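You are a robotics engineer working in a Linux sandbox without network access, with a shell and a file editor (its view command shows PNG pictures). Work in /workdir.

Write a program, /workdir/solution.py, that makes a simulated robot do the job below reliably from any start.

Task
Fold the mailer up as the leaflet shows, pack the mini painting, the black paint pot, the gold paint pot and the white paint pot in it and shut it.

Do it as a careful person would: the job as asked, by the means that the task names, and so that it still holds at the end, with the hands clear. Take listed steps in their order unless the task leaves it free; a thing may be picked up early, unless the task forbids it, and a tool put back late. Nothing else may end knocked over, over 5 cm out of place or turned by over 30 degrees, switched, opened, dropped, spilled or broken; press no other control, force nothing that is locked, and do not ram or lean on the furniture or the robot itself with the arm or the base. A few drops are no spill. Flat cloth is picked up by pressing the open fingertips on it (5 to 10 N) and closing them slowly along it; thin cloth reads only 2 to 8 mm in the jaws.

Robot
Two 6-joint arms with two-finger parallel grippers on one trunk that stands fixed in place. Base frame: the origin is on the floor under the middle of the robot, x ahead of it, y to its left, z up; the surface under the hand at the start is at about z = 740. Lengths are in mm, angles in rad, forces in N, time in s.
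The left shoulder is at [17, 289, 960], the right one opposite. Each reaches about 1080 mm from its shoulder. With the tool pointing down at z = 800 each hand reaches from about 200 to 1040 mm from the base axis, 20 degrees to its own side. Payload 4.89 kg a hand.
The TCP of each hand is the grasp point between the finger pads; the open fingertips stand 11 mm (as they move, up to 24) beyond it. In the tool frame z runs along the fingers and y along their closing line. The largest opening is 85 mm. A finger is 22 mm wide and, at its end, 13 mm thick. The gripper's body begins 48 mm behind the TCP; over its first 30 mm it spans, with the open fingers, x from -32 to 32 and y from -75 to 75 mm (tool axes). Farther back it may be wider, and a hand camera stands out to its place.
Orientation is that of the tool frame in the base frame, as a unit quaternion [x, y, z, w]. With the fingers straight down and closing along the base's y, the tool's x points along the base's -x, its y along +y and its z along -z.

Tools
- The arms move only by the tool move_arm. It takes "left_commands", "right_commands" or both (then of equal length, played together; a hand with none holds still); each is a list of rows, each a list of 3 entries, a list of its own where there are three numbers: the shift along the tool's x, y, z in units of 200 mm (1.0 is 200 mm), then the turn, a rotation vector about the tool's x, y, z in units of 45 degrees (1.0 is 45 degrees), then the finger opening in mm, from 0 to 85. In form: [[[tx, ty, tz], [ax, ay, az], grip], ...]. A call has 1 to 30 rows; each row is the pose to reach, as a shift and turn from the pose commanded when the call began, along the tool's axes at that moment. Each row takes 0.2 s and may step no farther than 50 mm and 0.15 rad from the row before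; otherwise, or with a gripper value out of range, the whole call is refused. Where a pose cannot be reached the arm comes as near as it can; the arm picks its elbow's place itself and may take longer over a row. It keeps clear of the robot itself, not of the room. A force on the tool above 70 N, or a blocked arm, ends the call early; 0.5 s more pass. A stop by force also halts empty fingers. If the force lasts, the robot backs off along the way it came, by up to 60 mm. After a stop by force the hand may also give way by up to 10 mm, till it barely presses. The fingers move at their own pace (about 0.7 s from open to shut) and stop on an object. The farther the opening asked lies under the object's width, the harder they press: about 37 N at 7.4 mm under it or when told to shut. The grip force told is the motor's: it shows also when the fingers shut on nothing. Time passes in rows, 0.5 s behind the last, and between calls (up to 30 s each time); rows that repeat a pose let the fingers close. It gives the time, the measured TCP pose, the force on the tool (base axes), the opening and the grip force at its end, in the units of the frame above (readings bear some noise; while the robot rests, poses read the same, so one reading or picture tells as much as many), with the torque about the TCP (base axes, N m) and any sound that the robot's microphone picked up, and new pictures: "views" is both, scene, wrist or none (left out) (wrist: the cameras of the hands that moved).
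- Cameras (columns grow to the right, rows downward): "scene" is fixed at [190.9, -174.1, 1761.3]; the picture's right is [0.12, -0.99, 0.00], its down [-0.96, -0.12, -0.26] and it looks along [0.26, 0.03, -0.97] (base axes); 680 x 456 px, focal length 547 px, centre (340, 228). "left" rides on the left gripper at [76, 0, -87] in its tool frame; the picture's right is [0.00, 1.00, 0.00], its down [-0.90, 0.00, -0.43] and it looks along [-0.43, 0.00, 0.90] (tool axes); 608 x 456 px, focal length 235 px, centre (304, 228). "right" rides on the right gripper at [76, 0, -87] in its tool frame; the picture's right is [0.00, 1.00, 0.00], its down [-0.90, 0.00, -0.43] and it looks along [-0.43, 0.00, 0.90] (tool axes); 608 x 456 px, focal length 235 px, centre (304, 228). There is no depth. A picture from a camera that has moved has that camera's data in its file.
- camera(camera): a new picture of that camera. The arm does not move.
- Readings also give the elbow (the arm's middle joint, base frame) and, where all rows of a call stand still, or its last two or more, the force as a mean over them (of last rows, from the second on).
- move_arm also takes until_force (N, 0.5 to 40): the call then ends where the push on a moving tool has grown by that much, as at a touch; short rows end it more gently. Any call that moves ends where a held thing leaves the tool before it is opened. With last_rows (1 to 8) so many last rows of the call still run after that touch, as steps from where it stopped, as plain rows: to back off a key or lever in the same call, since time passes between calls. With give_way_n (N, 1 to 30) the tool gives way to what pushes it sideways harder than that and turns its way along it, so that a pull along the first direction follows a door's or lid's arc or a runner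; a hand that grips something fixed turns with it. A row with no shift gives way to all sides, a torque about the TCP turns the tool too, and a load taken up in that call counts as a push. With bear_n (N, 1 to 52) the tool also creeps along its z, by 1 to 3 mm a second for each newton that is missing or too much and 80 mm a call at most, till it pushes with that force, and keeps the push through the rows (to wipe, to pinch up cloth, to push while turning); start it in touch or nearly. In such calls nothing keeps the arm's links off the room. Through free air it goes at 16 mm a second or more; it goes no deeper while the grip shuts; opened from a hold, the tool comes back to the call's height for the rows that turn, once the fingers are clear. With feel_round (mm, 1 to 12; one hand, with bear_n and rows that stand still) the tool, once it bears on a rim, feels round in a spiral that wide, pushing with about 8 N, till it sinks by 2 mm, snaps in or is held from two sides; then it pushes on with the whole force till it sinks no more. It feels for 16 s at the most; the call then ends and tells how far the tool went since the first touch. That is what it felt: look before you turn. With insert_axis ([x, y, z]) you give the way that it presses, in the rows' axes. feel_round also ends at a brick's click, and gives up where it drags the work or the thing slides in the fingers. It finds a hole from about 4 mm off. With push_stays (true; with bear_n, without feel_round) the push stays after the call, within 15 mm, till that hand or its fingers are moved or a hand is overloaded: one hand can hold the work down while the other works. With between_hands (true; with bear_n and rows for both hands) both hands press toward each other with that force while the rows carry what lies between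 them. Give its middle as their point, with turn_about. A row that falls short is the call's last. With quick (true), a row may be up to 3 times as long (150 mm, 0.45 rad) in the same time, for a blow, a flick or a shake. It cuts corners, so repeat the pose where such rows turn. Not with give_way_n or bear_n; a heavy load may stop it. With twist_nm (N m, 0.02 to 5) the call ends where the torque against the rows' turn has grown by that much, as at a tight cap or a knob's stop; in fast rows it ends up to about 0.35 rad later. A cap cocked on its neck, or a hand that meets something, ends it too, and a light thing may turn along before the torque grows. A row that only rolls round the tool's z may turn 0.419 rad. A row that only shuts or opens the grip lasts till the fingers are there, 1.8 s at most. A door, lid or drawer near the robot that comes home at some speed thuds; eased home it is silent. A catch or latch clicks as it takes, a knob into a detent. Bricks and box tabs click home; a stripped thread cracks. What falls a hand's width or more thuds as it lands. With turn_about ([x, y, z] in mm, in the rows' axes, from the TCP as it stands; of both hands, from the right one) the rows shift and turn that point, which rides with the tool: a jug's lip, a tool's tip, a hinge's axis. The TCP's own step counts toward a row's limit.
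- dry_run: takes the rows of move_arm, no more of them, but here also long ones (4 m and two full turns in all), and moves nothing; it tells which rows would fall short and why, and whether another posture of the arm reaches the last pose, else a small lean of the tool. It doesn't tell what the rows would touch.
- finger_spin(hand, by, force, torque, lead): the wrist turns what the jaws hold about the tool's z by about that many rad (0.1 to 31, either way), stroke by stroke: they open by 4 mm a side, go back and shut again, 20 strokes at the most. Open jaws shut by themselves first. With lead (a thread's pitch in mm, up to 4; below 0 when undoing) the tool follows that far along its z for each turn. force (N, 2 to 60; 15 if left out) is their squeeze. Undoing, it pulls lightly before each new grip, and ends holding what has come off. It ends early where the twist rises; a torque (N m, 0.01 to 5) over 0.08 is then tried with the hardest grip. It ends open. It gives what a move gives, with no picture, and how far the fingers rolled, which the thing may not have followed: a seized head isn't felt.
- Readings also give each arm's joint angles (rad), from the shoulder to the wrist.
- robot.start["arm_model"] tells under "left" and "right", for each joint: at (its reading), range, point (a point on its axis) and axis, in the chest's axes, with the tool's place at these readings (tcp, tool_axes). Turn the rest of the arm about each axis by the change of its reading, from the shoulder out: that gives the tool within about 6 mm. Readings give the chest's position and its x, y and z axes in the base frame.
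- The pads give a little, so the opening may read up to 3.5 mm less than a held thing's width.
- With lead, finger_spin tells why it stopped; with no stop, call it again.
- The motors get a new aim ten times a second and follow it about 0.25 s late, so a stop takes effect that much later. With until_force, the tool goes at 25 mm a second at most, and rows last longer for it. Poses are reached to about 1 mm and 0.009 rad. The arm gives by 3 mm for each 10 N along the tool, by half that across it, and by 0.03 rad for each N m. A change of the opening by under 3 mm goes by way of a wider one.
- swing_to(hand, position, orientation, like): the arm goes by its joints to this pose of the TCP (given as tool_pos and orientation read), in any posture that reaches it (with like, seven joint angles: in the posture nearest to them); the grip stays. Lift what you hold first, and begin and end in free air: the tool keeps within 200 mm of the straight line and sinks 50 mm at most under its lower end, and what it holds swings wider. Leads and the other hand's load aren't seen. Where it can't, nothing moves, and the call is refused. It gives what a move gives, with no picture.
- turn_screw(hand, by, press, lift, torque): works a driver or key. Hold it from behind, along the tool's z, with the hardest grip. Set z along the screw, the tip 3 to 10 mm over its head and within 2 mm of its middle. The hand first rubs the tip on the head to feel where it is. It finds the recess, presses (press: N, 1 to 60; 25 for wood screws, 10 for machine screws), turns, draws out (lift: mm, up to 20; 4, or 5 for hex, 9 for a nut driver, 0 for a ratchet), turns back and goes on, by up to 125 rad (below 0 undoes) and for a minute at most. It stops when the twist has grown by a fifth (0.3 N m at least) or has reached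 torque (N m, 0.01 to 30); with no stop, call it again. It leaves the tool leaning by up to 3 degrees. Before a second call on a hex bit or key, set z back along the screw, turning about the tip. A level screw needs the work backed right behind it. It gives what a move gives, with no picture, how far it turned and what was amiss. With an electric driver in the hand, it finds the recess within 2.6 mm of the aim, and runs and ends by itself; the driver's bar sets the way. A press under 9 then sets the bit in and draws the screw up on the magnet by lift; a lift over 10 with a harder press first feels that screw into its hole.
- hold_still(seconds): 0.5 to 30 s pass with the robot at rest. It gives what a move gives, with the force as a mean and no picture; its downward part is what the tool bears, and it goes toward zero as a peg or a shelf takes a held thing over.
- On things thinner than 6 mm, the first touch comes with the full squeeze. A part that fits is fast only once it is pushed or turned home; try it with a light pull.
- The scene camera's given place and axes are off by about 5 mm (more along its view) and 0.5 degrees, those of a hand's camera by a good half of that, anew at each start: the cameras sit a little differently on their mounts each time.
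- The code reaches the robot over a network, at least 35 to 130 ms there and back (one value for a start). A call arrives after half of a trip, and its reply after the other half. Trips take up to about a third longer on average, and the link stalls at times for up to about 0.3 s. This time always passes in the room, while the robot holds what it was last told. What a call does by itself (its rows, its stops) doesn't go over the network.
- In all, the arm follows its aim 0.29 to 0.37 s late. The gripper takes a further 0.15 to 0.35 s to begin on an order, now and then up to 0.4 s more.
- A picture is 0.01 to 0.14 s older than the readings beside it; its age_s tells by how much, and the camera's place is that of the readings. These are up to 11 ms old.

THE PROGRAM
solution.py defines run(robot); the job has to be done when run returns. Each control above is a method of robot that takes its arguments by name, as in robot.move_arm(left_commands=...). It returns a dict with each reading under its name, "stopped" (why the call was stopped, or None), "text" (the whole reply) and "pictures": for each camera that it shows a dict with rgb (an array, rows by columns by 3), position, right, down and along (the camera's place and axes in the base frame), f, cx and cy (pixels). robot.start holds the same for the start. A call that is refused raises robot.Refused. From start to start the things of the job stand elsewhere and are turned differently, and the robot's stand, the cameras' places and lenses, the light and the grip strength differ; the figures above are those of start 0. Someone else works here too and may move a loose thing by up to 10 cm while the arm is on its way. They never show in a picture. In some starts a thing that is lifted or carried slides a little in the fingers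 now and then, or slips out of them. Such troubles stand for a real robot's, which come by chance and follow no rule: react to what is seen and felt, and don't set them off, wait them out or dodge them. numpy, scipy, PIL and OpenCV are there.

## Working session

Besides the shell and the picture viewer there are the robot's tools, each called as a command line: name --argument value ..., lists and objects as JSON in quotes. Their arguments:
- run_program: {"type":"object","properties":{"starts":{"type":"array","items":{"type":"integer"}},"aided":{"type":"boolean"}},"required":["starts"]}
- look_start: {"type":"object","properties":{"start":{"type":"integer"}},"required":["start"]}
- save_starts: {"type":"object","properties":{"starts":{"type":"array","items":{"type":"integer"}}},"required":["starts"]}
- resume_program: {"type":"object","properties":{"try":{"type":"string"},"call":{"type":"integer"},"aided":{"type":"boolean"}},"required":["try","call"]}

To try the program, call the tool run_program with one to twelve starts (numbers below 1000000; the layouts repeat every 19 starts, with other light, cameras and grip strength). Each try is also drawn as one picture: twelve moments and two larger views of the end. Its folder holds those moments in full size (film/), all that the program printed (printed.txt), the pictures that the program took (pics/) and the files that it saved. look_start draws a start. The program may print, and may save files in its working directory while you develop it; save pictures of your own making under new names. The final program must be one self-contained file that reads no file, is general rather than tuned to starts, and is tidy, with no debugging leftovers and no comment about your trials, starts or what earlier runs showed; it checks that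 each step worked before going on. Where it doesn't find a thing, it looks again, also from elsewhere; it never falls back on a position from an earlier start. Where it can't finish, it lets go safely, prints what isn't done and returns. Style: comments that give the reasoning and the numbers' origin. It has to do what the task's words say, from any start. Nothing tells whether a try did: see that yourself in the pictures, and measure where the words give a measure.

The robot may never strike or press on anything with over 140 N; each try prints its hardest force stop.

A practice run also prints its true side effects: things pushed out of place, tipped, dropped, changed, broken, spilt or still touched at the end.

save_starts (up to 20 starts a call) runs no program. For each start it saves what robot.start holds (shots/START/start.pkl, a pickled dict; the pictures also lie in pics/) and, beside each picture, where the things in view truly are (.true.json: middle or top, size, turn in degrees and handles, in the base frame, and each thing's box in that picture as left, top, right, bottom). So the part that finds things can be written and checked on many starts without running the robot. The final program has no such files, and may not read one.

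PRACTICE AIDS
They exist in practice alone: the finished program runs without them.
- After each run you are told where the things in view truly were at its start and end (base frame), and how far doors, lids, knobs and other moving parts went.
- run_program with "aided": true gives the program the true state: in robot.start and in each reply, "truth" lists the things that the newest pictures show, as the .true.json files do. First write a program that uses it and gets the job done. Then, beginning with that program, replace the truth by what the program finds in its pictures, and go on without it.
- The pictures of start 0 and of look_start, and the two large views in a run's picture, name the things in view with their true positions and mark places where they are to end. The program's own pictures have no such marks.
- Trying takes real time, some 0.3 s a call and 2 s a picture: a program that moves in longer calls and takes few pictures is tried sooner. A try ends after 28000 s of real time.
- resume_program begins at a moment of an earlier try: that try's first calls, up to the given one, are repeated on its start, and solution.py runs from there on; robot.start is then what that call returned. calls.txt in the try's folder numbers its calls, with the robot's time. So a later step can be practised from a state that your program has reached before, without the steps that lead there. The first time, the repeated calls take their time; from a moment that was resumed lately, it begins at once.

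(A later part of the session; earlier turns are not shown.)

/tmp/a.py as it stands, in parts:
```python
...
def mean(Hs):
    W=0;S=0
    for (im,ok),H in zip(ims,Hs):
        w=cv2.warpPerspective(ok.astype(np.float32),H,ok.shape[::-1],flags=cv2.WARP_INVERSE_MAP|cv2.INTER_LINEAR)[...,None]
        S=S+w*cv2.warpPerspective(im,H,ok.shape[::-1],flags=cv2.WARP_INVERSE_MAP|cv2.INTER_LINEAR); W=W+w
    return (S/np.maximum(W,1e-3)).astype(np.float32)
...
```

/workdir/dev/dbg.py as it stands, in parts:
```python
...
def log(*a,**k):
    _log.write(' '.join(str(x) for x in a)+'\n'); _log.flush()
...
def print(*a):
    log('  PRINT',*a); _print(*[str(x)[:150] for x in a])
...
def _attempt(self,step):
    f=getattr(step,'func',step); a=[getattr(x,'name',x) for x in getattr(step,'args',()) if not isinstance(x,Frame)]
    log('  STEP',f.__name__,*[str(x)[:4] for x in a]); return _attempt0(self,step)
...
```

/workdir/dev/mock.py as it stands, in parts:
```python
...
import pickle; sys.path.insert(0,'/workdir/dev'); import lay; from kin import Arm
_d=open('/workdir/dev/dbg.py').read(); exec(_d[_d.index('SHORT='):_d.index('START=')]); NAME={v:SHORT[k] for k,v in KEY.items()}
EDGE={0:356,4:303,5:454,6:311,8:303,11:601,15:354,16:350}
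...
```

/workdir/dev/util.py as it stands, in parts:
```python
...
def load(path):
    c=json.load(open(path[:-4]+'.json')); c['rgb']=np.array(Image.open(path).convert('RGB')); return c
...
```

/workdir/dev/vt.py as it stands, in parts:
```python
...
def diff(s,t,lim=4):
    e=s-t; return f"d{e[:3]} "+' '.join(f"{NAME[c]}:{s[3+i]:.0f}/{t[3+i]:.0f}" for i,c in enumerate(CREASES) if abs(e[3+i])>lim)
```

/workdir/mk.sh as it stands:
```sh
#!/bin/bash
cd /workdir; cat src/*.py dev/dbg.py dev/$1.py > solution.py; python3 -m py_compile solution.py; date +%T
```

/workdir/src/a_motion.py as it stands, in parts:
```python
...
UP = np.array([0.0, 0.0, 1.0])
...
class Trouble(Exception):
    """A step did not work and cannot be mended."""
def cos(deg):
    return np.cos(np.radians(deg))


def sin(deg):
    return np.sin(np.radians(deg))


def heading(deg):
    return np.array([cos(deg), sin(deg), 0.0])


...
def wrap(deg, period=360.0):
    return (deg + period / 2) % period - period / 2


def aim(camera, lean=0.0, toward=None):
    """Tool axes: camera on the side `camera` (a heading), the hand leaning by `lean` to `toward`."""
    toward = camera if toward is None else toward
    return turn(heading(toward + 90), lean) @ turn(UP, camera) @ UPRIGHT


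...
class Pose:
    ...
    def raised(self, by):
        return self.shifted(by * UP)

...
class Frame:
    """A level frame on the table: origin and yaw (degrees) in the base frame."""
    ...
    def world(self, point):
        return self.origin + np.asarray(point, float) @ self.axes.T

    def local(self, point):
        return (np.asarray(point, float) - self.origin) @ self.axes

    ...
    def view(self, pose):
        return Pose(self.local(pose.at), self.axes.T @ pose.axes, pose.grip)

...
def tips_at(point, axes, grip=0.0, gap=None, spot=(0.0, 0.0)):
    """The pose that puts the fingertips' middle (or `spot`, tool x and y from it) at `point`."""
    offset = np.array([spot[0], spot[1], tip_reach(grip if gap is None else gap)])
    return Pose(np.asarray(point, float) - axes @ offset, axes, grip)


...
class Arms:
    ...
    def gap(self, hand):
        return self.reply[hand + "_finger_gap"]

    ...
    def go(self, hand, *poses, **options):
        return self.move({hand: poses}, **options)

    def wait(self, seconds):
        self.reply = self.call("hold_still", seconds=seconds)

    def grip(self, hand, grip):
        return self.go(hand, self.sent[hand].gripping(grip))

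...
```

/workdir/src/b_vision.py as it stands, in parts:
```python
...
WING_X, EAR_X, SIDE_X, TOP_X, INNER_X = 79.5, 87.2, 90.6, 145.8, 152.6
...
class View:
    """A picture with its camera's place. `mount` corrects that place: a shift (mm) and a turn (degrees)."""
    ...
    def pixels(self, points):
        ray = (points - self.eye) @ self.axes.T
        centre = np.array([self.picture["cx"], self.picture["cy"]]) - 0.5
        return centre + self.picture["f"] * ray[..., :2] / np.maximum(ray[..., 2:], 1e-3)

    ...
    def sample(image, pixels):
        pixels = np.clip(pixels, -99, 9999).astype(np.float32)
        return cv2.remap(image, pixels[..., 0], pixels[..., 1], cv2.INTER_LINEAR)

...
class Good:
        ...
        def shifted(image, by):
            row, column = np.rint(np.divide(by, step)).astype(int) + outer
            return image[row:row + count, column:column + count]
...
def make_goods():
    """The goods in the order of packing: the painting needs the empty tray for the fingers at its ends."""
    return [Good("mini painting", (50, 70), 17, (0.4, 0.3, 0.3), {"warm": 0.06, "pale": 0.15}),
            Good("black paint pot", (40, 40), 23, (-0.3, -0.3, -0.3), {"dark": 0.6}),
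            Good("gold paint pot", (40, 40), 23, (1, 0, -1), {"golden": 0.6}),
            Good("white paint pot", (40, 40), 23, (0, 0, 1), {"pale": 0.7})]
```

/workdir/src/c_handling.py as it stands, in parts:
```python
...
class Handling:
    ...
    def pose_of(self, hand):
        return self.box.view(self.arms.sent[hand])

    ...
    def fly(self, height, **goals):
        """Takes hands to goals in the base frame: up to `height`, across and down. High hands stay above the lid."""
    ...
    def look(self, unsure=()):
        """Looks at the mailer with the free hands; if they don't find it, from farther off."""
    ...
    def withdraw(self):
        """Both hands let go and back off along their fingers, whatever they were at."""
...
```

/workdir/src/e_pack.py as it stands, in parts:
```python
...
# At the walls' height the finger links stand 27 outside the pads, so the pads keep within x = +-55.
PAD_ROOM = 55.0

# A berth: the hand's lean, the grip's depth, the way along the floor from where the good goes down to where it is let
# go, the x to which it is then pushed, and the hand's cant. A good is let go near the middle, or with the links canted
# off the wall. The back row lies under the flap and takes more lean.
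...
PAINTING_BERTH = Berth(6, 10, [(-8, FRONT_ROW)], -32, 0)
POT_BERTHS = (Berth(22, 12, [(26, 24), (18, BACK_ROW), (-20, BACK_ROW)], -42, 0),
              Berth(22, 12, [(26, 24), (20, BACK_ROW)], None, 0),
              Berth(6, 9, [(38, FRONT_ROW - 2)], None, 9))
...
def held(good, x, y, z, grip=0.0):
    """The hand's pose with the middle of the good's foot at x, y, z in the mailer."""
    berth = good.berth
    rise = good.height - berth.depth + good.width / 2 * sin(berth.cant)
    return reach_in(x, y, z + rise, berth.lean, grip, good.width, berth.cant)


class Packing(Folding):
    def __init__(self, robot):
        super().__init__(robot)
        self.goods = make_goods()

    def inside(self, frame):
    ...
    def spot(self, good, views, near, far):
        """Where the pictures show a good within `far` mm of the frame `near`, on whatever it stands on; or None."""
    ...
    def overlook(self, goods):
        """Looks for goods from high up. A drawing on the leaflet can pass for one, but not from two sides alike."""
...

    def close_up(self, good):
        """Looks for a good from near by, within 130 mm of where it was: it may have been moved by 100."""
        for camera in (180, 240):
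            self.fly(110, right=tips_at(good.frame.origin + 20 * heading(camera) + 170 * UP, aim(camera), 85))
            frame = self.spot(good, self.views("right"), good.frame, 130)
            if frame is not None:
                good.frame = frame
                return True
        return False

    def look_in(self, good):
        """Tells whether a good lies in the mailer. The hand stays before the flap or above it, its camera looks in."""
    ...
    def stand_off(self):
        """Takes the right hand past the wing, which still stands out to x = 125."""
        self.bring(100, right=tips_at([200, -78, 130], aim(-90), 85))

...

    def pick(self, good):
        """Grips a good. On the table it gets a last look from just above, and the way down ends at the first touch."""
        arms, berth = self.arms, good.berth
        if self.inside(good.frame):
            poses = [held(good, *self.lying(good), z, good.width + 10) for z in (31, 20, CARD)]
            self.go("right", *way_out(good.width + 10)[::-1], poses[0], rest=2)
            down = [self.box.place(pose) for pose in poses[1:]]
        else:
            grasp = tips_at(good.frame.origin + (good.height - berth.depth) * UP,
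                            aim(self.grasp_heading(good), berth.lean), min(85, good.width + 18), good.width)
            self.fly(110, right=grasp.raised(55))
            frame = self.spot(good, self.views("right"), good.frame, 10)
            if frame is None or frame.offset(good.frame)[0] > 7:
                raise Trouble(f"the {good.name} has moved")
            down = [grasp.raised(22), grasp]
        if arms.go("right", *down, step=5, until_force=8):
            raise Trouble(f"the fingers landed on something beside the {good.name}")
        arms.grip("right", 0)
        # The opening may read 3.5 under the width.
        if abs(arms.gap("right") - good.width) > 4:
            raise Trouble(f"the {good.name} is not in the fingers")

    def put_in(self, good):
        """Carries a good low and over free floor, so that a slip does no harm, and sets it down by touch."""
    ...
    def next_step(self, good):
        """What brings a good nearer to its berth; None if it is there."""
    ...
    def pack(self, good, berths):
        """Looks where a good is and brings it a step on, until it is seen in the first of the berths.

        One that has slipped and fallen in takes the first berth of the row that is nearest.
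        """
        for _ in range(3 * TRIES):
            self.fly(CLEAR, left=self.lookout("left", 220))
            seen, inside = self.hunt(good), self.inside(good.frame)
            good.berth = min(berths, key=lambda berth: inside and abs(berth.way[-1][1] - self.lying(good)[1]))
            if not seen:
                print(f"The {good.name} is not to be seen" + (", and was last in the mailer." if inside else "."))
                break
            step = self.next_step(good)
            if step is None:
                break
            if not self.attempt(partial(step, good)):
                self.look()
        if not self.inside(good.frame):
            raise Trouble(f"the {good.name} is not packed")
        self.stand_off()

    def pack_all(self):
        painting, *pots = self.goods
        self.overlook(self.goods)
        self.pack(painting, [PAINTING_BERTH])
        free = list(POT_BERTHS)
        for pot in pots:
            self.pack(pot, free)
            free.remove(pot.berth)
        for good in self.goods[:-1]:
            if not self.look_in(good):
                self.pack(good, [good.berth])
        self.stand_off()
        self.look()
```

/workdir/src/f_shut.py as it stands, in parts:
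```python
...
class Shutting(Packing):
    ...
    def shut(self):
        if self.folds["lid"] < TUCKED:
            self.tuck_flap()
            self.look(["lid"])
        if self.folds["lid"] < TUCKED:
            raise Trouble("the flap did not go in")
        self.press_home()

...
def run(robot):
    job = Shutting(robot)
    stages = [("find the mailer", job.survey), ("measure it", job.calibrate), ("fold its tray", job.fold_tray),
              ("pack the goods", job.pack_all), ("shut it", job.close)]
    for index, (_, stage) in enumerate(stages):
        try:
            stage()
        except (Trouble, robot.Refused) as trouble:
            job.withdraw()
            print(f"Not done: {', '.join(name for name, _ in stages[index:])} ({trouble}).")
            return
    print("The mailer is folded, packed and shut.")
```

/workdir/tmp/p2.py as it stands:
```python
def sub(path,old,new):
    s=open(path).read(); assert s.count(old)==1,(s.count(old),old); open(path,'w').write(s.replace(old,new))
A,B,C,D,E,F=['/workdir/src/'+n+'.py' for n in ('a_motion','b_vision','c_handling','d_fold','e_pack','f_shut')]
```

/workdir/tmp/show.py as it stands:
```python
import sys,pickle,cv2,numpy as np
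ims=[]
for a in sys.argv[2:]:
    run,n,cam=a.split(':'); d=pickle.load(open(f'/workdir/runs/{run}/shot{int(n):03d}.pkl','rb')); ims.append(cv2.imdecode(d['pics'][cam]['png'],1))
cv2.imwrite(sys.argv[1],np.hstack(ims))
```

View /workdir/tmp/in.png

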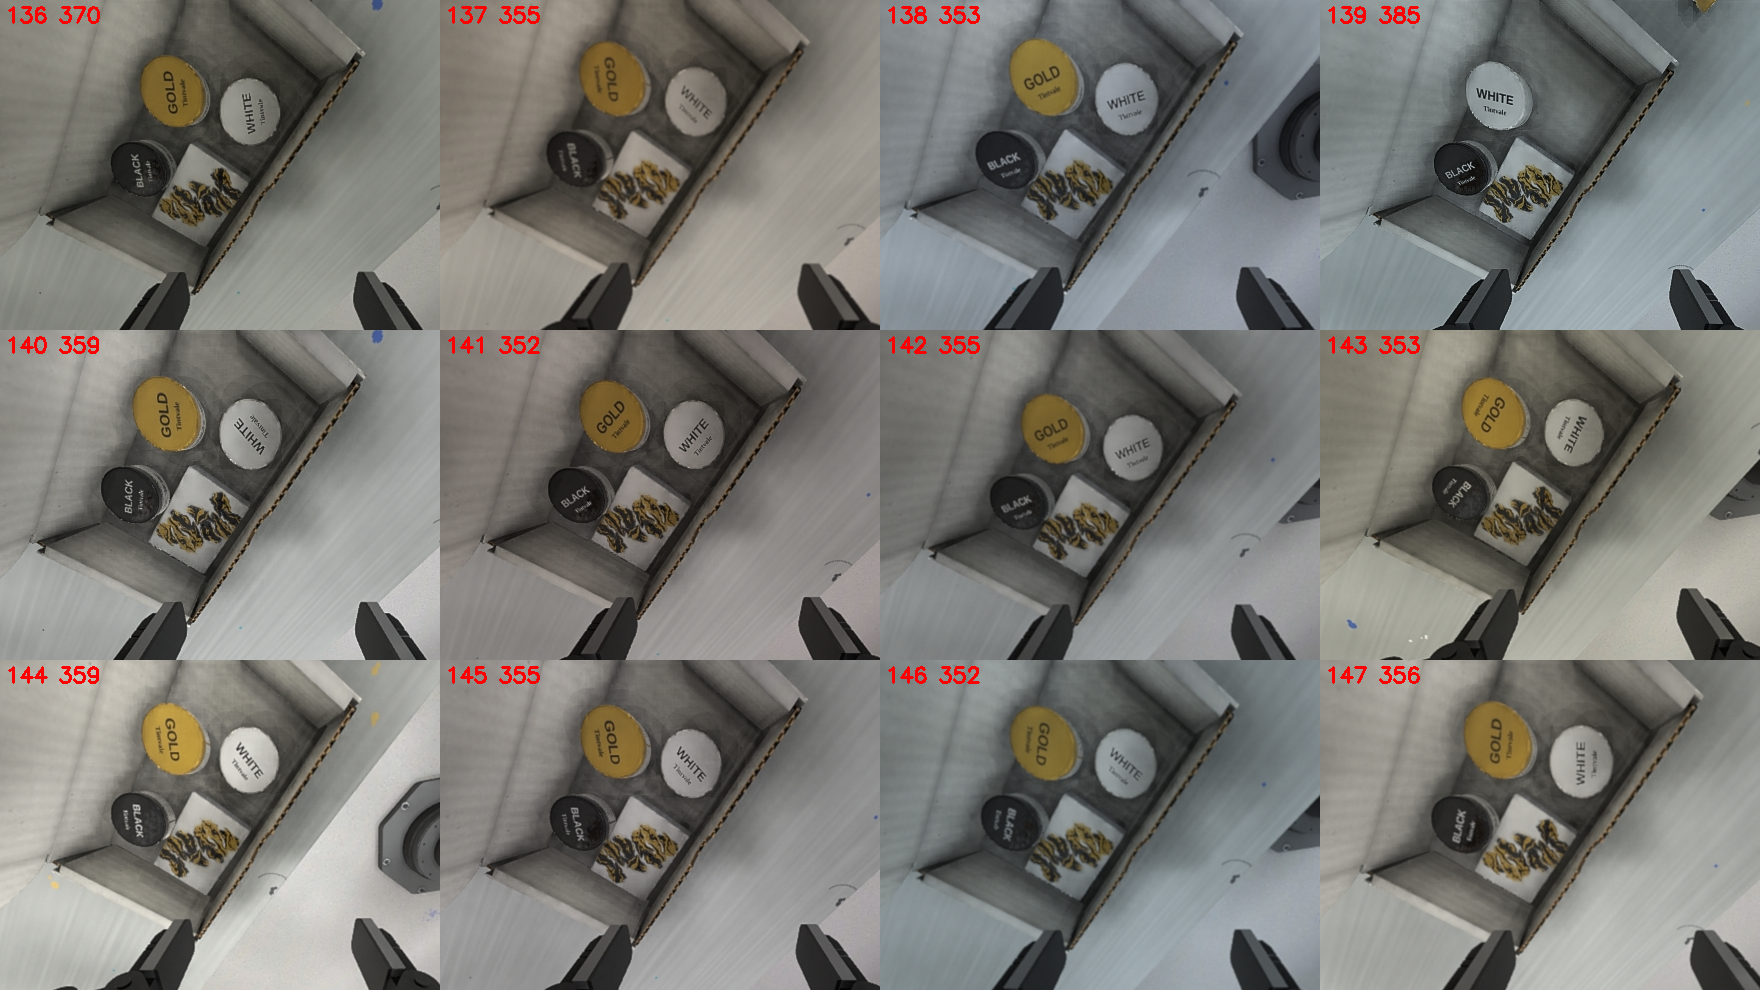

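View /workdir/tmp/v.png

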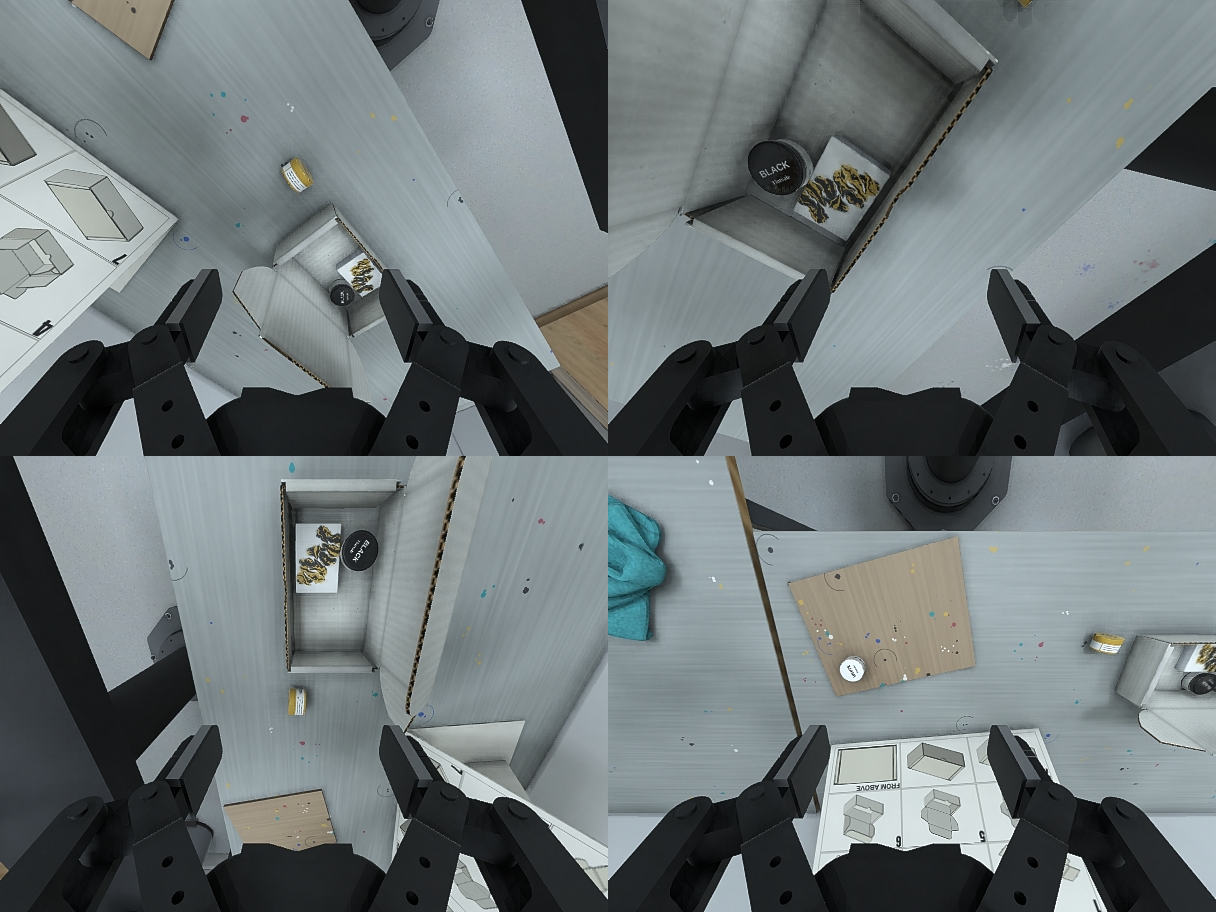

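```bash
cd /workdir && cat dev/mkr.py; echo -----; cat dev/r1.py; echo -----; grep -n "move_arm\|camera" runs/050_start109/calls.txt | sed -n '188,198p'; grep -E "STEP|#19[0-9] " runs/059_start126/log.txt | sed -n '10,30p' | cut -c1-120; python3 - <<'E'
import pickle
d=pickle.load(open('/workdir/runs/059_start124/shot029.pkl','rb')); print(d['truth']['mini painting']); print(d['truth']['gold paint pot'])
E
```

```text
"""python3 dev/mkr.py run shot 'drops' -> dev/r1.py"""
import sys,pickle,re,numpy as np
run,n,drops=sys.argv[1],int(sys.argv[2]),sys.argv[3]
d=pickle.load(open(f'/workdir/runs/{run}/shot{n:03d}.pkl','rb')); edge=float(re.search(r'EDGE (\S+)',open(f'/workdir/runs/{run}/log.txt').read()).group(1))
body=sys.argv[4] if len(sys.argv)>4 else 'job.look(); job.pack_all(); job.close()'
open('/workdir/dev/r1.py','w').write(f'''
DROPS={drops}
_put0=Packing.put_in
def _put(self,good):
    plan=DROPS.get(good.name[:4])
    if not plan or self.inside(good.frame): return _put0(self,good)
    p=plan.pop(0); self.go("right",self.pose_of("right").raised(32),step=30)
    if p!='lift':
        self.go("right",held(good,190,-10,40),step=30)
        if p[2]>45: self.go("right",held(good,170,-17,72),step=30)
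        self.go("right",held(good,*p),step=30)
    self.arms.grip("right",good.width+10); self.arms.wait(1); self.arms.grip("right",0)
    raise Trouble("INJECTED DROP")
Packing.put_in=_put
def run(robot):
    job=Shutting(robot); job.mounts={{k:np.array(v) for k,v in { {k:v.tolist() for k,v in d['mounts'].items()} }.items()}}
    job.box=Frame({d['box'][0].tolist()},{float(d['box'][1])}); job.folds={ {k:float(v) for k,v in d['folds'].items()} }; job.choose_places({edge})
    job.arms.clicks=2
    try:
        {body}; print("DONE")
    except (Trouble,robot.Refused) as t:
        job.withdraw(); print("Not done",t)
''')
-----

DROPS={}
_put0=Packing.put_in
def _put(self,good):
    plan=DROPS.get(good.name[:4])
    if not plan or self.inside(good.frame): return _put0(self,good)
    p=plan.pop(0); self.go("right",self.pose_of("right").raised(32),step=30)
    if p!='lift':
        self.go("right",held(good,190,-10,40),step=30)
        if p[2]>45: self.go("right",held(good,170,-17,72),step=30)
        self.go("right",held(good,*p),step=30)
    self.arms.grip("right",good.width+10); self.arms.wait(1); self.arms.grip("right",0)
    raise Trouble("INJECTED DROP")
Packing.put_in=_put
def run(robot):
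    job=Shutting(robot); job.mounts={k:np.array(v) for k,v in {'left': [1.6883755133124405, -1.9107675722567485, 3.4275347562074447, 0.06453820256408872, 0.05637189250359923, -0.01799261846222459], 'right': [-1.297216475815526, 1.4994666483895613, -1.8437937208612447, -0.08781444200074212, -0.12177641816242607, -0.0363238961535966], 'scene': [0.0, 0.0, 0.0, 0.0, 0.0, 0.0]}.items()}
    job.box=Frame([503.6820664886843, 335.2172594908538, 740.0],-89.41147160799021); job.folds={'front': 89.0, 'back': 85.0, 'lid': 7.849957763256581, 'flap': 47.95558848317793, ('front ear', 1): 90.0, ('back ear', 1): 90.0, ('outer', 1): 90.0, ('top', 1): 90.0, ('inner', 1): 90.0, ('wing', 1): 1.7568792871665826, ('front ear', -1): 90.0, ('back ear', -1): 90.0, ('outer', -1): 89.02665536548925, ('top', -1): 90.02228462626627, ('inner', -1): 90.0, ('wing', -1): 1.9159476823624912}; job.choose_places(305.40356961221636)
    job.arms.clicks=2
    try:
        tumbles(job,[('whit',80),('gold',100),('blac',112),('mini',125)]); print("DONE")
    except (Trouble,robot.Refused) as t:
        job.withdraw(); print("Not done",t)
def tumbles(job,plan):
    job.look(); job.overlook(job.goods); job.fly(CLEAR,left=job.lookout("left",220))
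    for name,x in plan:
        good=next(g for g in job.goods if g.name[:4]==name); good.berth=PAINTING_BERTH if name=='mini' else POT_BERTHS[0]
        job.close_up(good); job.pick(good); job.go("right",job.pose_of("right").raised(32),held(good,190,-10,40),held(good,170,-17,72),step=30)
        xs=[v for v in np.arange(x+90,x-61,-30) if v<170]
        job.go("right",*[held(good,v,-17,72,0 if v>x else good.width+3) for v in xs],step=31)
        job.withdraw()
        job.fly(CLEAR,right=tips_at(job.box.world([150,-30,200]),aim(180),85)); job.views("right","left","scene"); T=job.robot.T
        if good.name in T: t=T[good.name]; print(name,x,job.box.local(t['centre']).round(),round(wrap(t['yaw']-job.box.yaw)),'tilt',t['tilt'],'shot',job.robot.shots)
        else: print(name,x,'hidden')
-----
196:196 416.5 s move_arm
197:197 416.6 s camera
198:198 416.7 s camera
199:199 424.8 s move_arm
200:200 424.9 s camera
201:201 425.0 s camera
202:202 428.8 s move_arm
203:203 432.1 s move_arm
204:204 432.2 s camera
205:205 436.1 s move_arm
206:206 436.2 s camera
  STEP lift_side 1
  STEP roll_in 1
  STEP seat_tabs
409s #190 seat_tabs:1182 lt=91 li=88 rt=90 ri=89 mail@[503 336 741]-89t0 | l[-86   6  58] g0.0 F[ 1 -3 18] | r[86  6 59]
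410s #191 seat_tabs:1183  | l[-86   5  89] g0.0 | r[86  6 89] g0.0
413s #192 look:783  | l[-140  -39  221] g84.9 | r[141 -42 221] g85.2
418s #195 overlook:1274  | r[466 -80 289] g85.2
426s #198 overlook:1274  | r[527 -61 289] g85.2
  STEP transfer mini
  STEP nudge mini
  STEP transfer blac
  STEP nudge blac
  STEP transfer gold
  STEP transfer whit
  STEP fold_wing 1
  STEP fold_wing -1
  STEP shut
{'name': 'mini painting', 'centre': [567.0, -77.0, 752.0], 'size': [50.0, 70.0, 17.0], 'yaw': 66.0, 'tilt': 7, 'foot_top_z': [740.0, 765.0]}
{'name': 'gold paint pot', 'centre': [561.0, -246.0, 758.0], 'size': [40.0, 40.0, 24.0], 'yaw': 85.0, 'tilt': 0, 'foot_top_z': [746.0, 769.0]}
```

```bash
cd /workdir && cat >> src/b_vision.py <<'E'


class Fallen:
    """A good that has tumbled onto its narrow side, a pot onto its barrel or the painting onto an edge.

    It is known by its silhouette. Its frame's x runs through its thickness, and its `width` lies along y.
    """

    def __init__(self, good, width, height):
        self.thickness, self.width, self.height, self.frame = good.height, width, height, None
        turns, radius = (range(0, 360, 20), 0.5) if good.round else (range(45, 360, 90), 0.5 ** 0.5)
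        self.corners = np.array([[end * good.height, width * radius * cos(a), height * (0.5 + radius * sin(a))]
                                 for a, end in product(turns, (0.5, -0.5))])

    def shares(self, view, frame, shifts, straddle):
        """For each small shift from `frame`, the share of the silhouette at which the colour steps to plain ground."""
        hull = cv2.convexHull(np.float32(view.pixels(frame.world(self.corners))))[:, 0]
        hull = np.r_[hull, hull[:1]]
        lengths = np.r_[0, np.linalg.norm(np.diff(hull, axis=0), axis=1).cumsum()]
        rim = np.transpose([np.interp(np.linspace(0, lengths[-1], 33), lengths, column) for column in hull.T])
        normals = np.diff(rim, axis=0)[:, ::-1] * [1, -1] / (lengths[-1] / 32)
        middle = frame.origin + self.height / 2 * UP
        points = (rim[1:] + rim[:-1]) / 2 + (view.pixels(middle + shifts) - view.pixels(middle))[:, None]
        colours = [np.log(view.sample(view.rgb, points + k * straddle * normals) + 10) for k in (-1, 1, 3)]
        step, unrest = np.abs(np.diff(colours, axis=0)).max(axis=-1)
        return np.tanh((step - unrest) / 0.12).clip(0).mean(axis=1)

    def find(self, views, places):
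        """Takes the frame, within 12 mm of one of the places, that all views bear out best. Tells how well."""
        def best(frames, reach, straddle):
            shifts = np.array([[x, y, 0] for x, y in product(np.linspace(-reach, reach, 7), repeat=2)])
            shares = np.array([np.mean([self.shares(view, frame, shifts, straddle) for view in views], axis=0)
                               for frame in frames])
            k, shift = np.unravel_index(shares.argmax(), shares.shape)
            self.frame = Frame(frames[k].origin + shifts[shift], frames[k].yaw)
            return shares.max()
        best([Frame(place, yaw) for place, yaw in product(places, range(0, 180, 12))], 10.5, 3.0)
        return best([Frame(self.frame.origin, self.frame.yaw + spin) for spin in range(-10, 11, 2)], 3.0, 2.0)
E
cat > dev/fall0.py <<'E'
import sys,json,time,pickle,glob
exec(open('/workdir/src/a_motion.py').read()+open('/workdir/src/b_vision.py').read())
np.set_printoptions(precision=1,suppress=True)
def load(d,n):
    j=json.load(open(f'{d}/pics/{n}.json')); j['rgb']=cv2.imread(f'{d}/pics/{n}.png')[...,::-1]; return View('right',j,np.zeros(6),[])
d='/workdir/runs/060_start139'; V=[load(d,'315_right'),load(d,'330_right')]
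box=Frame([505,339,740],-89); places=[box.world([x,y,0]) for x,y in product(range(112,330,24),range(-120,121,24))]
G=make_goods()
for g,w,h in ((G[2],40,40),(G[0],50,70),(G[0],70,50)):
    f=Fallen(g,w,h); t=time.time(); s=f.find(V,places); print(g.name,w,h,round(s,2),f.frame.origin,f.frame.yaw,round(time.time()-t,1))
    far=[p for p in places if np.linalg.norm(p[:2]-[460,185])>60]; print('   elsewhere',round(f.find(V,far),2),f.frame.origin)
E
python3 dev/fall0.py; grep PRINT runs/057_start109/log.txt runs/058_start109/log.txt | cut -c1-140
```

```text
gold paint pot 40 40 0.88 [462.3 183.2 740. ] 170.0 2.4
   elsewhere 0.47 [642.9  91.6 740. ]
mini painting 50 70 0.58 [462.3 185.2 740. ] -4.0 2.7
   elsewhere 0.49 [638.4  60.1 740. ]
mini painting 70 50 0.54 [461.4 196.2 740. ] 4.0 2.5
   elsewhere 0.5 [640.9  74.6 740. ]
runs/057_start109/log.txt:  PRINT Setback: INJECTED DROP.
runs/057_start109/log.txt:  PRINT The mini painting is not to be seen.
runs/057_start109/log.txt:  PRINT Not done the mini painting is not packed
runs/058_start109/log.txt:  PRINT whit 80 [69. -6. 23.] 56 tilt 87 shot 6
runs/058_start109/log.txt:  PRINT gold 100 [ 68. -20.  20.] 86 tilt 90 shot 9
runs/058_start109/log.txt:  PRINT blac 112 [119.  -9.  12.] -4 tilt 0 shot 12
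runs/058_start109/log.txt:  PRINT mini 125 [120.  32.  20.] 76 tilt 29 shot 15
runs/058_start109/log.txt:  PRINT DONE
```

```bash
cd /workdir && python3 - <<'E'
exec(open('/workdir/tmp/p2.py').read())
P='/workdir/src/e_pack.py'
sub(P,'''        self.goods = make_goods()
''','''        self.goods, self.unseen = make_goods(), set()
''')
sub(P,'''    def close_up(self, good):
        """Looks for a good from near by, within 130 mm of where it was: it may have been moved by 100."""
        for camera in (180, 240):
            self.fly(110, right=tips_at(good.frame.origin + 20 * heading(camera) + 170 * UP, aim(camera), 85))
            frame = self.spot(good, self.views("right"), good.frame, 130)
            if frame is not None:
                good.frame = frame
                return True
        return False
''','''    def near_views(self, point):
        """Views of a point on the table from near by, from one side and then another."""
        for camera in (180, 240):
            self.fly(110, right=tips_at(point + 20 * heading(camera) + 170 * UP, aim(camera), 85))
            yield from self.views("right")

    def close_up(self, good):
        """Looks for a good within 130 mm of where it was: it may have been moved by 100."""
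        for view in self.near_views(good.frame.origin):
            frame = self.spot(good, [view], good.frame, 130)
            if frame is not None:
                good.frame = frame
                return True
        return False

    def find_fallen(self, good):
        """Looks beside the mailer for a good that has slipped onto its wall and tumbled. Gives a Fallen or None."""
        views = list(self.near_views(self.box.world([*LAY_BY, 0])))
        others = [other.frame.origin for other in self.goods if other is not good and other.frame is not None]
        places = self.box.world([[x, y, 0] for x, y in product(range(108, 330, 24), range(-120, 121, 24))])
        places = places[cdist(places, others).min(axis=1) > 35]
        postures = [Fallen(good, *size) for size in {good.size, good.size[::-1]}]
        share, fallen = max(((fallen.find(views, places), fallen) for fallen in postures), key=itemgetter(0))
        return fallen if share > 0.62 else None
''')
sub(P,'''    def pick(self, good):
        """Grips a good. On the table it gets a last look from just above, and the way down ends at the first touch."""
        arms, berth = self.arms, good.berth
''','''    def grasp(self, good, width, down):
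        """Goes down through poses in the base frame, unless the fingers touch something, and grips."""
        if self.arms.go("right", *down, step=5, until_force=8):
            raise Trouble(f"the fingers landed on something beside the {good.name}")
        self.arms.grip("right", 0)
        # The opening may read 3.5 under the width.
        if abs(self.arms.gap("right") - width) > 4:
            raise Trouble(f"the {good.name} is not in the fingers")

    def pick(self, good):
        """Grips a good. On the table it gets a last look from just above."""
        berth = good.berth
''')
sub(P,'''        if arms.go("right", *down, step=5, until_force=8):
            raise Trouble(f"the fingers landed on something beside the {good.name}")
        arms.grip("right", 0)
        # The opening may read 3.5 under the width.
        if abs(arms.gap("right") - good.width) > 4:
            raise Trouble(f"the {good.name} is not in the fingers")

    def put_in''','''        self.grasp(good, good.width, down)

    def lay_flat(self, fallen, good):
        """Takes a fallen good to free ground and lets it go tipped by 45 degrees; past 30 it drops onto its broad face.

        Close to the mailer the fingers may have room only at its broad faces. Then it is moved, and tipped next time.
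        """
        frame, middle = fallen.frame, fallen.height / 2
        links = self.box.local(frame.world(np.outer([1, -1], [0, fallen.width / 2 + 30, 0])))
        width, spin, tip = (fallen.width, 0, 45) if links[:, 0].min() > SIDE_X else (fallen.thickness, 90, 0)

        def at(point, axes, grip=0.0):
            """The pads at the good's middle, which is at `point`."""
            return tips_at(point + 8 * axes[:, 2], axes, grip, width)
        grasp = at(frame.origin + middle * UP, aim(210 + wrap(frame.yaw + spin - 210, 180)), min(85, width + 18))
        self.fly(110, right=grasp.raised(55))
        self.grasp(good, width, [grasp.raised(35), grasp])
        good.frame, down = Frame(self.box.world([*LAY_BY, 0]), 0), at([*LAY_BY, middle], aim(-90, tip))
        self.go("right", self.pose_of("right").raised(15), at([*LAY_BY, middle + 15], self.pose_of("right").axes),
                down.raised(15), step=20, carrying=True)
        self.go("right", down.raised(-8), step=5, until_force=6)
        self.arms.grip("right", width + 10)
        self.go("right", self.pose_of("right").shifted(-60 * down.axes[:, 2]), step=20)

    def put_in''')
sub(P,'''            if not seen:
                print(f"The {good.name} is not to be seen" + (", and was last in the mailer." if inside else "."))
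                break
            step = self.next_step(good)
            if step is None:
                break
''','''            fallen = None if seen else self.find_fallen(good)
            step = self.next_step(good) if seen else fallen and partial(self.lay_flat, fallen)
            if step is None:
                break
''')
sub(P,'''            raise Trouble(f"the {good.name} is not packed")
        self.stand_off()
''','''            raise Trouble(f"the {good.name} is not packed")
        if not seen:
            # It slipped over the tray and is nowhere outside, so it lies in there on its side or hidden.
            self.unseen.add(good.name)
        self.stand_off()
''')
sub(P,'''            if not self.look_in(good):
''','''            if good.name not in self.unseen and not self.look_in(good):
''')
sub(P,'''PAD_ROOM = 55.0
''','''PAD_ROOM = 55.0
# Free ground between the mailer and the board, where the hand passes the wing.
LAY_BY = (200.0, -10.0)
''')
sub('/workdir/src/f_shut.py','''    print("The mailer is folded, packed and shut.")
''','''    if job.unseen:
        print(f"The mailer is folded and shut. Not confirmed to be in it: {', '.join(sorted(job.unseen))}.")
    else:
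        print("The mailer is folded, packed and shut.")
''')
sub('/workdir/dev/mkr.py','''    if p!='lift':
''','''    if isinstance(p,list):
        x,y=p; self.go("right",held(good,190,-10,40),held(good,170,y,72),step=30); xs=[v for v in np.arange(x+90,x-61,-30) if v<170]
        self.go("right",*[held(good,v,y,72,0 if v>x else good.width+3) for v in xs],step=31)
    elif p!='lift':
''')
sub('/workdir/dev/mkr.py','''self.arms.wait(1); self.arms.grip("right",0)
''','''self.arms.wait(1); self.arms.grip("right",0); log('  DROP',good.name[:4],p)
''')
open('/workdir/dev/dbg.py','a').write('''_ffind0=Fallen.find
def _ffind(self,views,places):
    r=_ffind0(self,views,places); log(f'   FMERIT {self.width}x{self.height} {r:.2f}'); return r
Fallen.find=_ffind
_ff0=Packing.find_fallen
def _ff(self,good):
    f=_ff0(self,good); spy=self.robot; s=f"  FALLEN {spy.shots} {good.name[:4]} "+('none' if f is None else f"{f.width}x{f.height} {self.box.local(f.frame.origin)} {wrap(f.frame.yaw-self.box.yaw,180):.0f}")
    if good.name in spy.T: t=spy.T[good.name]; s+=f" true{self.box.local(t['centre'])} {wrap(t['yaw']-self.box.yaw):.0f} t{t['tilt']}"
    log(s); return f
Packing.find_fallen=_ff
''')
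sub('/workdir/dev/dbg.py',"a=[getattr(x,'name',x) for x in getattr(step,'args',()) if not isinstance(x,Frame)]","a=[getattr(x,'name',x) for x in getattr(step,'args',()) if not isinstance(x,(Frame,Fallen))]")
E
cat > dev/tf.sh <<'E'
#!/bin/bash
d=$(ls -d /workdir/runs/${1:-}* | tail -1); grep -E "STEP|PRINT|DROP|FALLEN|FMERIT|lay_flat:|grasp:.*F\[|SPOT.*(close_up|look_in) \[" $d/log.txt | grep -v -E "INJECTED|fold_wing" | sed 's/stopped in row/row/; s/; the commanded.*//' | cut -c1-${2:-140}
E
chmod +x dev/tf.sh
python3 dev/mkr.py 050_start109 23 "{'mini':[(112,-17,72),(105,-10,72)],'blac':[(102,-17,72),[108,-17]],'gold':[(100,-17,72),[105,-17]],'whit':[(102,-17,72),[108,-17]]}" && ./mk.sh r1
```

```text
19:47:34
```

resume_program --try "050_start109" --call 195 --aided true

```text
start 109: the program ran to its end; ended at 620 s after 102 calls; force stops 0; side effects: none; picture: runs/061_start109/film.png
truly, at the start (base frame, mm): mailer middle [460.0, 235.0, 741.0], turned -98.0 degrees; mini painting middle [484.0, -221.0, 754.0], turned -65.0 degrees; mailer inside top [464.0, 234.0, 743.0], turned -98.0 degrees; black paint pot middle [394.0, -153.0, 758.0], turned -77.0 degrees; gold paint pot middle [467.0, -126.0, 758.0], turned -68.0 degrees; white paint pot middle [540.0, -98.0, 758.0], turned -59.0 degrees; mailer leaflet middle [774.0, -95.0, 873.0], turned -88.0 degrees; mailer left lid wing middle [630.0, 310.0, 741.0], turned to 0.0 degrees (shut 90.0, open 0.0); mailer tuck flap middle [688.0, 201.0, 741.0], turned to -0.0 degrees (shut 90.0, open 0.0); mailer lid middle [615.0, 212.0, 741.0], turned to -0.0 degrees (shut 90.0, open 0.0); small goods board middle [487.0, -172.0, 743.0], turned -69.0 degrees; mailer left back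 ear middle [553.0, 332.0, 741.0], turned to 0.0 degrees (shut 90.0, open 0.0); mailer back wall middle [538.0, 223.0, 741.0], turned to -0.0 degrees (shut 90.0, open 0.0); mailer right lid wing middle [601.0, 114.0, 741.0], turned to 0.0 degrees (shut 90.0, open 0.0); mailer left outer wall middle [477.0, 352.0, 741.0], turned to -0.0 degrees (shut 90.0, open 0.0); mailer left wall top middle [482.0, 383.0, 741.0], turned to -0.0 degrees (shut 90.0, open 0.0)
truly, at the end (base frame, mm): mailer middle [509.0, 339.0, 741.0], turned -90.0 degrees; mini painting middle [478.0, 135.0, 748.0], turned -86.0 degrees; mailer inside top [513.0, 339.0, 743.0], turned -90.0 degrees; black paint pot middle [394.0, -153.0, 758.0], turned -77.0 degrees; gold paint pot middle [467.0, -126.0, 758.0], turned -68.0 degrees; white paint pot middle [540.0, -98.0, 758.0], turned -59.0 degrees; mailer left lid wing middle [564.0, 439.0, 847.0], turned to 1.3 degrees (shut 90.0, open 0.0); mailer right lid wing middle [566.0, 240.0, 847.0], turned to 0.3 degrees (shut 90.0, open 0.0); mailer left wall top middle [508.0, 427.0, 797.0], turned to 81.8 degrees (shut 90.0, open 0.0); mailer tuck flap middle [547.0, 339.0, 912.0], turned to 48.8 degrees (shut 90.0, open 0.0); mailer right wall top middle [509.0, 251.0, 797.0], turned to 87.6 degrees (shut 90.0, open 0.0); mailer left outer wall middle [508.0, 430.0, 769.0], turned to 89.5 degrees (shut 90.0, open 0.0); mailer left inner wall middle [508.0, 423.0, 771.0], turned to 97.3 degrees (shut 90.0, open 0.0); mailer left back ear middle [540.0, 427.0, 770.0], turned to 89.4 degrees (shut 90.0, open 0.0); mailer right outer wall middle [509.0, 248.0, 769.0], turned to 89.5 degrees (shut 90.0, open 0.0); mailer right inner wall middle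 [509.0, 255.0, 770.0], turned to 91.6 degrees (shut 90.0, open 0.0)
truly, parts that move: mailer left lid wing turns from 90 (shut) to 0 (open) degrees: 0 at the start, 0 to 1.3 on the way, 1.3 at the end; mailer tuck flap turns from 90 (shut) to 0 (open) degrees: -0 at the start, -0 to 48.9 on the way, 48.8 at the end; mailer lid turns from 90 (shut) to 0 (open) degrees: -0 at the start, -0 to 5.8 on the way, 5.8 at the end; mailer left back ear turns from 90 (shut) to 0 (open) degrees: 0 at the start, 0 to 89.4 on the way, 89.4 at the end; mailer back wall turns from 90 (shut) to 0 (open) degrees: -0 at the start, -0 to 84.4 on the way, 84.4 at the end; mailer right lid wing turns from 90 (shut) to 0 (open) degrees: 0 at the start, 0 to 0.3 on the way, 0.3 at the end; mailer left outer wall turns from 90 (shut) to 0 (open) degrees: -0 at the start, -0 to 89.5 on the way, 89.5 at the end; mailer left wall top turns from 90 (shut) to 0 (open) degrees: -0 at the start, -0 to 81.8 on the way, 81.8 at the end
Setback: INJECTED DROP.
Not done the mini painting is not packed
```

```bash
cd /workdir && dev/tf.sh
```

```text
  SPOT 4 mini close_up [559.1 -29.6   6. ] 25 err[0.4 0.  0. ] 0 
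  STEP transfer mini
  DROP mini (112, -17, 72)
   FMERIT 70x50 0.57
   FMERIT 50x70 0.64
  FALLEN 17 mini 50x70 [120.5 -19.6   0. ] -12 true[112.1 -19.4  36. ] 89 t67
  STEP lay_flat mini
533s #62 lay_flat:1432  | r[119 -20  85] g68.1
543s #65 lay_flat:1435 mini@[199  -2  55]-83t112 | r[200  -5  44] g52.4
544s #66 lay_flat:1437 mini@[201  -2  38]-84t110 | r[201  -5  26] g51.5
546s #67 lay_flat:1438 mini@[204 -31   8]-86t180 | r[201  -7  28] g60.4
547s #68 lay_flat:1439  | r[200 -48  70] g60.4
   FMERIT 70x50 0.51
   FMERIT 50x70 0.46
  FALLEN 28 mini none true[204.  -33.2   8. ] 4 t180
  PRINT Not done the mini painting is not packed
```

```bash
cd /workdir && grep -E "MERIT mini|SPOT" runs/061_start109/log.txt | tail -26 | cut -c1-100 | head -8; python3 tmp/show.py tmp/v.png 061_start109:16:right 061_start109:27:right
```

```text
   MERIT mini right 130 0.00
  SPOT 18 mini close_up none 
   MERIT mini right 130 0.00
  SPOT 19 mini close_up none 
   MERIT mini right 66 0.37
  SPOT 20 mini look_in none 
   MERIT mini right 66 0.40
  SPOT 21 mini look_in none 
```

View /workdir/tmp/v.png

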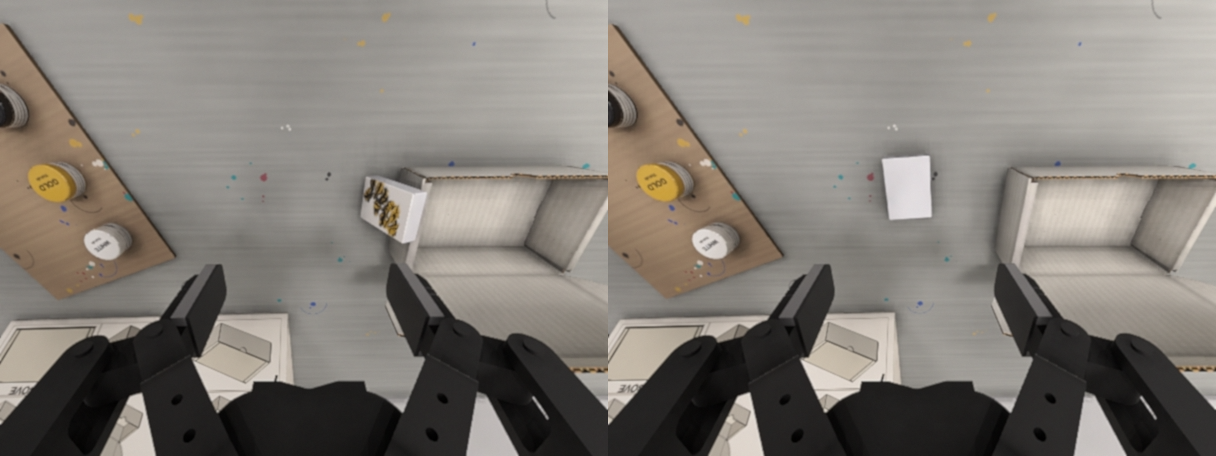

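```bash
cd /workdir && python3 - <<'E'
exec(open('/workdir/tmp/p2.py').read())
sub('/workdir/dev/mkr.py','''def run(robot):
''','''def each(job,names):
    job.look(); job.overlook(job.goods); free=list(POT_BERTHS)
    for name in names:
        g=next(g for g in job.goods if g.name[:4]==name)
        try: job.pack(g,[PAINTING_BERTH] if name=='mini' else free)
        except Trouble as t: print('FAILED',t); job.withdraw()
        if g.berth in free: free.remove(g.berth)
def run(robot):
''')
E
python3 dev/mkr.py 050_start109 23 "{'blac':[(102,-17,72),[100,-17],(99,-17,72)],'gold':[(100,-17,72),[105,-17],(104,-17,72)],'whit':[(102,-17,72),[102,-17],(99,-17,72)]}" "each(job,['whit','blac','gold'])" && ./mk.sh r1
```

```text
19:52:12
```

resume_program --try "050_start109" --call 195 --aided true

```text
start 109: the program ran to its end; ended at 1039 s after 352 calls; force stops 0; side effects: none; picture: runs/062_start109/film.png
truly, at the start (base frame, mm): mailer middle [460.0, 235.0, 741.0], turned -98.0 degrees; mini painting middle [484.0, -221.0, 754.0], turned -65.0 degrees; mailer inside top [464.0, 234.0, 743.0], turned -98.0 degrees; black paint pot middle [394.0, -153.0, 758.0], turned -77.0 degrees; gold paint pot middle [467.0, -126.0, 758.0], turned -68.0 degrees; white paint pot middle [540.0, -98.0, 758.0], turned -59.0 degrees; mailer leaflet middle [774.0, -95.0, 873.0], turned -88.0 degrees; mailer left lid wing middle [630.0, 310.0, 741.0], turned to 0.0 degrees (shut 90.0, open 0.0); mailer tuck flap middle [688.0, 201.0, 741.0], turned to -0.0 degrees (shut 90.0, open 0.0); mailer lid middle [615.0, 212.0, 741.0], turned to -0.0 degrees (shut 90.0, open 0.0); small goods board middle [487.0, -172.0, 743.0], turned -69.0 degrees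; mailer left back ear middle [553.0, 332.0, 741.0], turned to 0.0 degrees (shut 90.0, open 0.0); mailer back wall middle [538.0, 223.0, 741.0], turned to -0.0 degrees (shut 90.0, open 0.0); mailer right lid wing middle [601.0, 114.0, 741.0], turned to 0.0 degrees (shut 90.0, open 0.0); mailer left outer wall middle [477.0, 352.0, 741.0], turned to -0.0 degrees (shut 90.0, open 0.0); mailer left wall top middle [482.0, 383.0, 741.0], turned to -0.0 degrees (shut 90.0, open 0.0)
truly, at the end (base frame, mm): mailer middle [669.0, 347.0, 741.0], turned -74.0 degrees; mini painting middle [484.0, -221.0, 754.0], turned -65.0 degrees; mailer inside top [673.0, 348.0, 743.0], turned -74.0 degrees; black paint pot middle [701.0, 101.0, 752.0], turned 10.0 degrees; gold paint pot middle [655.0, 217.0, 760.0], turned -90.0 degrees; white paint pot middle [682.0, 394.0, 755.0], turned -40.0 degrees; mailer left lid wing middle [671.0, 451.0, 840.0], turned to -1.3 degrees (shut 90.0, open 0.0); mailer right lid wing middle [725.0, 260.0, 839.0], turned to 0.1 degrees (shut 90.0, open 0.0); mailer left wall top middle [645.0, 431.0, 797.0], turned to 82.7 degrees (shut 90.0, open 0.0); mailer tuck flap middle [650.0, 341.0, 885.0], turned to 48.9 degrees (shut 90.0, open 0.0); mailer right wall top middle [694.0, 263.0, 796.0], turned to 90.9 degrees (shut 90.0, open 0.0); mailer left outer wall middle [644.0, 434.0, 769.0], turned to 89.5 degrees (shut 90.0, open 0.0); mailer right front ear middle [665.0, 254.0, 768.0], turned to 89.4 degrees (shut 90.0, open 0.0); mailer left inner wall middle [646.0, 428.0, 771.0], turned to 96.5 degrees (shut 90.0, open 0.0); mailer right outer wall middle [694.0, 259.0, 769.0], turned to 89.4 degrees (shut 90.0, open 0.0); mailer right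 inner wall middle [692.0, 266.0, 770.0], turned to 88.4 degrees (shut 90.0, open 0.0)
truly, parts that move: mailer left lid wing turns from 90 (shut) to 0 (open) degrees: 0 at the start, -1.4 to 1.3 on the way, -1.3 at the end; mailer tuck flap turns from 90 (shut) to 0 (open) degrees: -0 at the start, -0 to 59 on the way, 48.9 at the end; mailer lid turns from 90 (shut) to 0 (open) degrees: -0 at the start, -0 to 71.4 on the way, 36.7 at the end; mailer left back ear turns from 90 (shut) to 0 (open) degrees: 0 at the start, 0 to 89.4 on the way, 89.4 at the end; mailer back wall turns from 90 (shut) to 0 (open) degrees: -0 at the start, -0 to 84.9 on the way, 84.9 at the end; mailer right lid wing turns from 90 (shut) to 0 (open) degrees: 0 at the start, 0 to 10 on the way, 0.1 at the end; mailer left outer wall turns from 90 (shut) to 0 (open) degrees: -0 at the start, -0 to 89.5 on the way, 89.5 at the end; mailer left wall top turns from 90 (shut) to 0 (open) degrees: -0 at the start, -0 to 82.7 on the way, 82.7 at the end
Setback: INJECTED DROP.
Setback: INJECTED DROP.
Setback: INJECTED DROP.
Setback: INJECTED DROP.
Setback: INJECTED DROP.
Setback: the fingers landed on something beside the black paint pot.
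Setback: INJECTED DROP.
FAILED the mailer is not to be seen
Setback: INJECTED DROP.
Setback: the fingers landed on something beside the gold paint pot.
FAILED the mailer is not to be seen
DONE
```

```bash
cd /workdir && dev/tf.sh | grep -v -E "lay_flat:14(32|35|39)"
```

```text
  SPOT 4 whit close_up [436.5  28.5   6. ] err[1.4 0.  0. ] 
  STEP transfer whit
  DROP whit (102, -17, 72)
  SPOT 7 whit close_up [224.2   6.7   0. ] err[ 1.7 -0.8  0. ] 
  STEP transfer whit
  DROP whit [102, -17]
  SPOT 14 whit close_up [123.4  -7.    0. ] err[ 1.4 -0.5  0. ] 
  STEP transfer whit
  DROP whit (99, -17, 72)
  SPOT 23 whit close_up [254.    7.2   0. ] err[ 1.4 -0.5  0. ] 
  STEP transfer whit
  SPOT 26 whit look_in [-21.   29.5   2.8] err[ 1.   0.9 -0.2] 
  STEP nudge whit
  SPOT 27 whit look_in [-39.5  30.5   2.8] err[ 0.9  0.5 -0.2] 
  SPOT 28 blac close_up [ 497.5 -114.1    6. ] err[ 1.4 -0.5  0. ] 
  STEP transfer blac
  DROP blac (102, -17, 72)
  SPOT 31 blac close_up [138.9  -6.9   0. ] err[ 0.8 -1.   0. ] 
  STEP transfer blac
  DROP blac [100, -17]
   FMERIT 40x40 0.90
  FALLEN 42 blac 40x40 [112.  -1.   0.] -4 true[109.5  -1.3  20. ] 93 t87
  STEP lay_flat blac
742s #184 grasp:1395 Lid=71 rt=91 ri=88 rw=4 mail@[523 345 774]-91t40 whit@[-40  33  24]-65t40 | r[111   1  65] g58.6 F[0 0 4]
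  PRINT Setback: the fingers landed on something beside the black paint pot.
   FMERIT 40x40 0.83
  FALLEN 54 blac 40x40 [ 92.4 -80.5   0. ] -16 true[ 90.1 -82.4  19. ] 70 t87
  STEP lay_flat blac
820s #224 lay_flat:1437 blac@[204 -17  20]11t90 | r[200  -9  12] g23.5
821s #225 lay_flat:1438 blac@[205 -17  19]16t87 | r[200 -11  13] g33.6
   FMERIT 40x40 0.90
  FALLEN 65 blac 40x40 [176.1 -80.7   0. ] -8 true[175.5 -82.1  19. ] 88 t87
  STEP lay_flat blac
891s #264 lay_flat:1437 blac@[201  -7  21]-23t42 | r[199  -4  16] g38.9
892s #265 lay_flat:1438 blac@[200 -12  12]-15t0 | r[199  -6  17] g50.5
  SPOT 66 blac close_up [199.4 -13.5   0. ] err[ 0.7 -0.   0. ] 
  STEP transfer blac
  DROP blac (99, -17, 72)
  PRINT FAILED the mailer is not to be seen
  SPOT 70 gold close_up [ 374.5 -288.9    6. ] err[ 1.4 -1.   0. ] 
  STEP transfer gold
  DROP gold (100, -17, 72)
   FMERIT 40x40 0.71
  FALLEN 84 gold 40x40 [248.  -34.8   0. ] 77 true[123.8 -49.   20. ] -15 t87
  STEP lay_flat gold
  PRINT Setback: the fingers landed on something beside the gold paint pot.
  PRINT FAILED the mailer is not to be seen
  PRINT DONE
```

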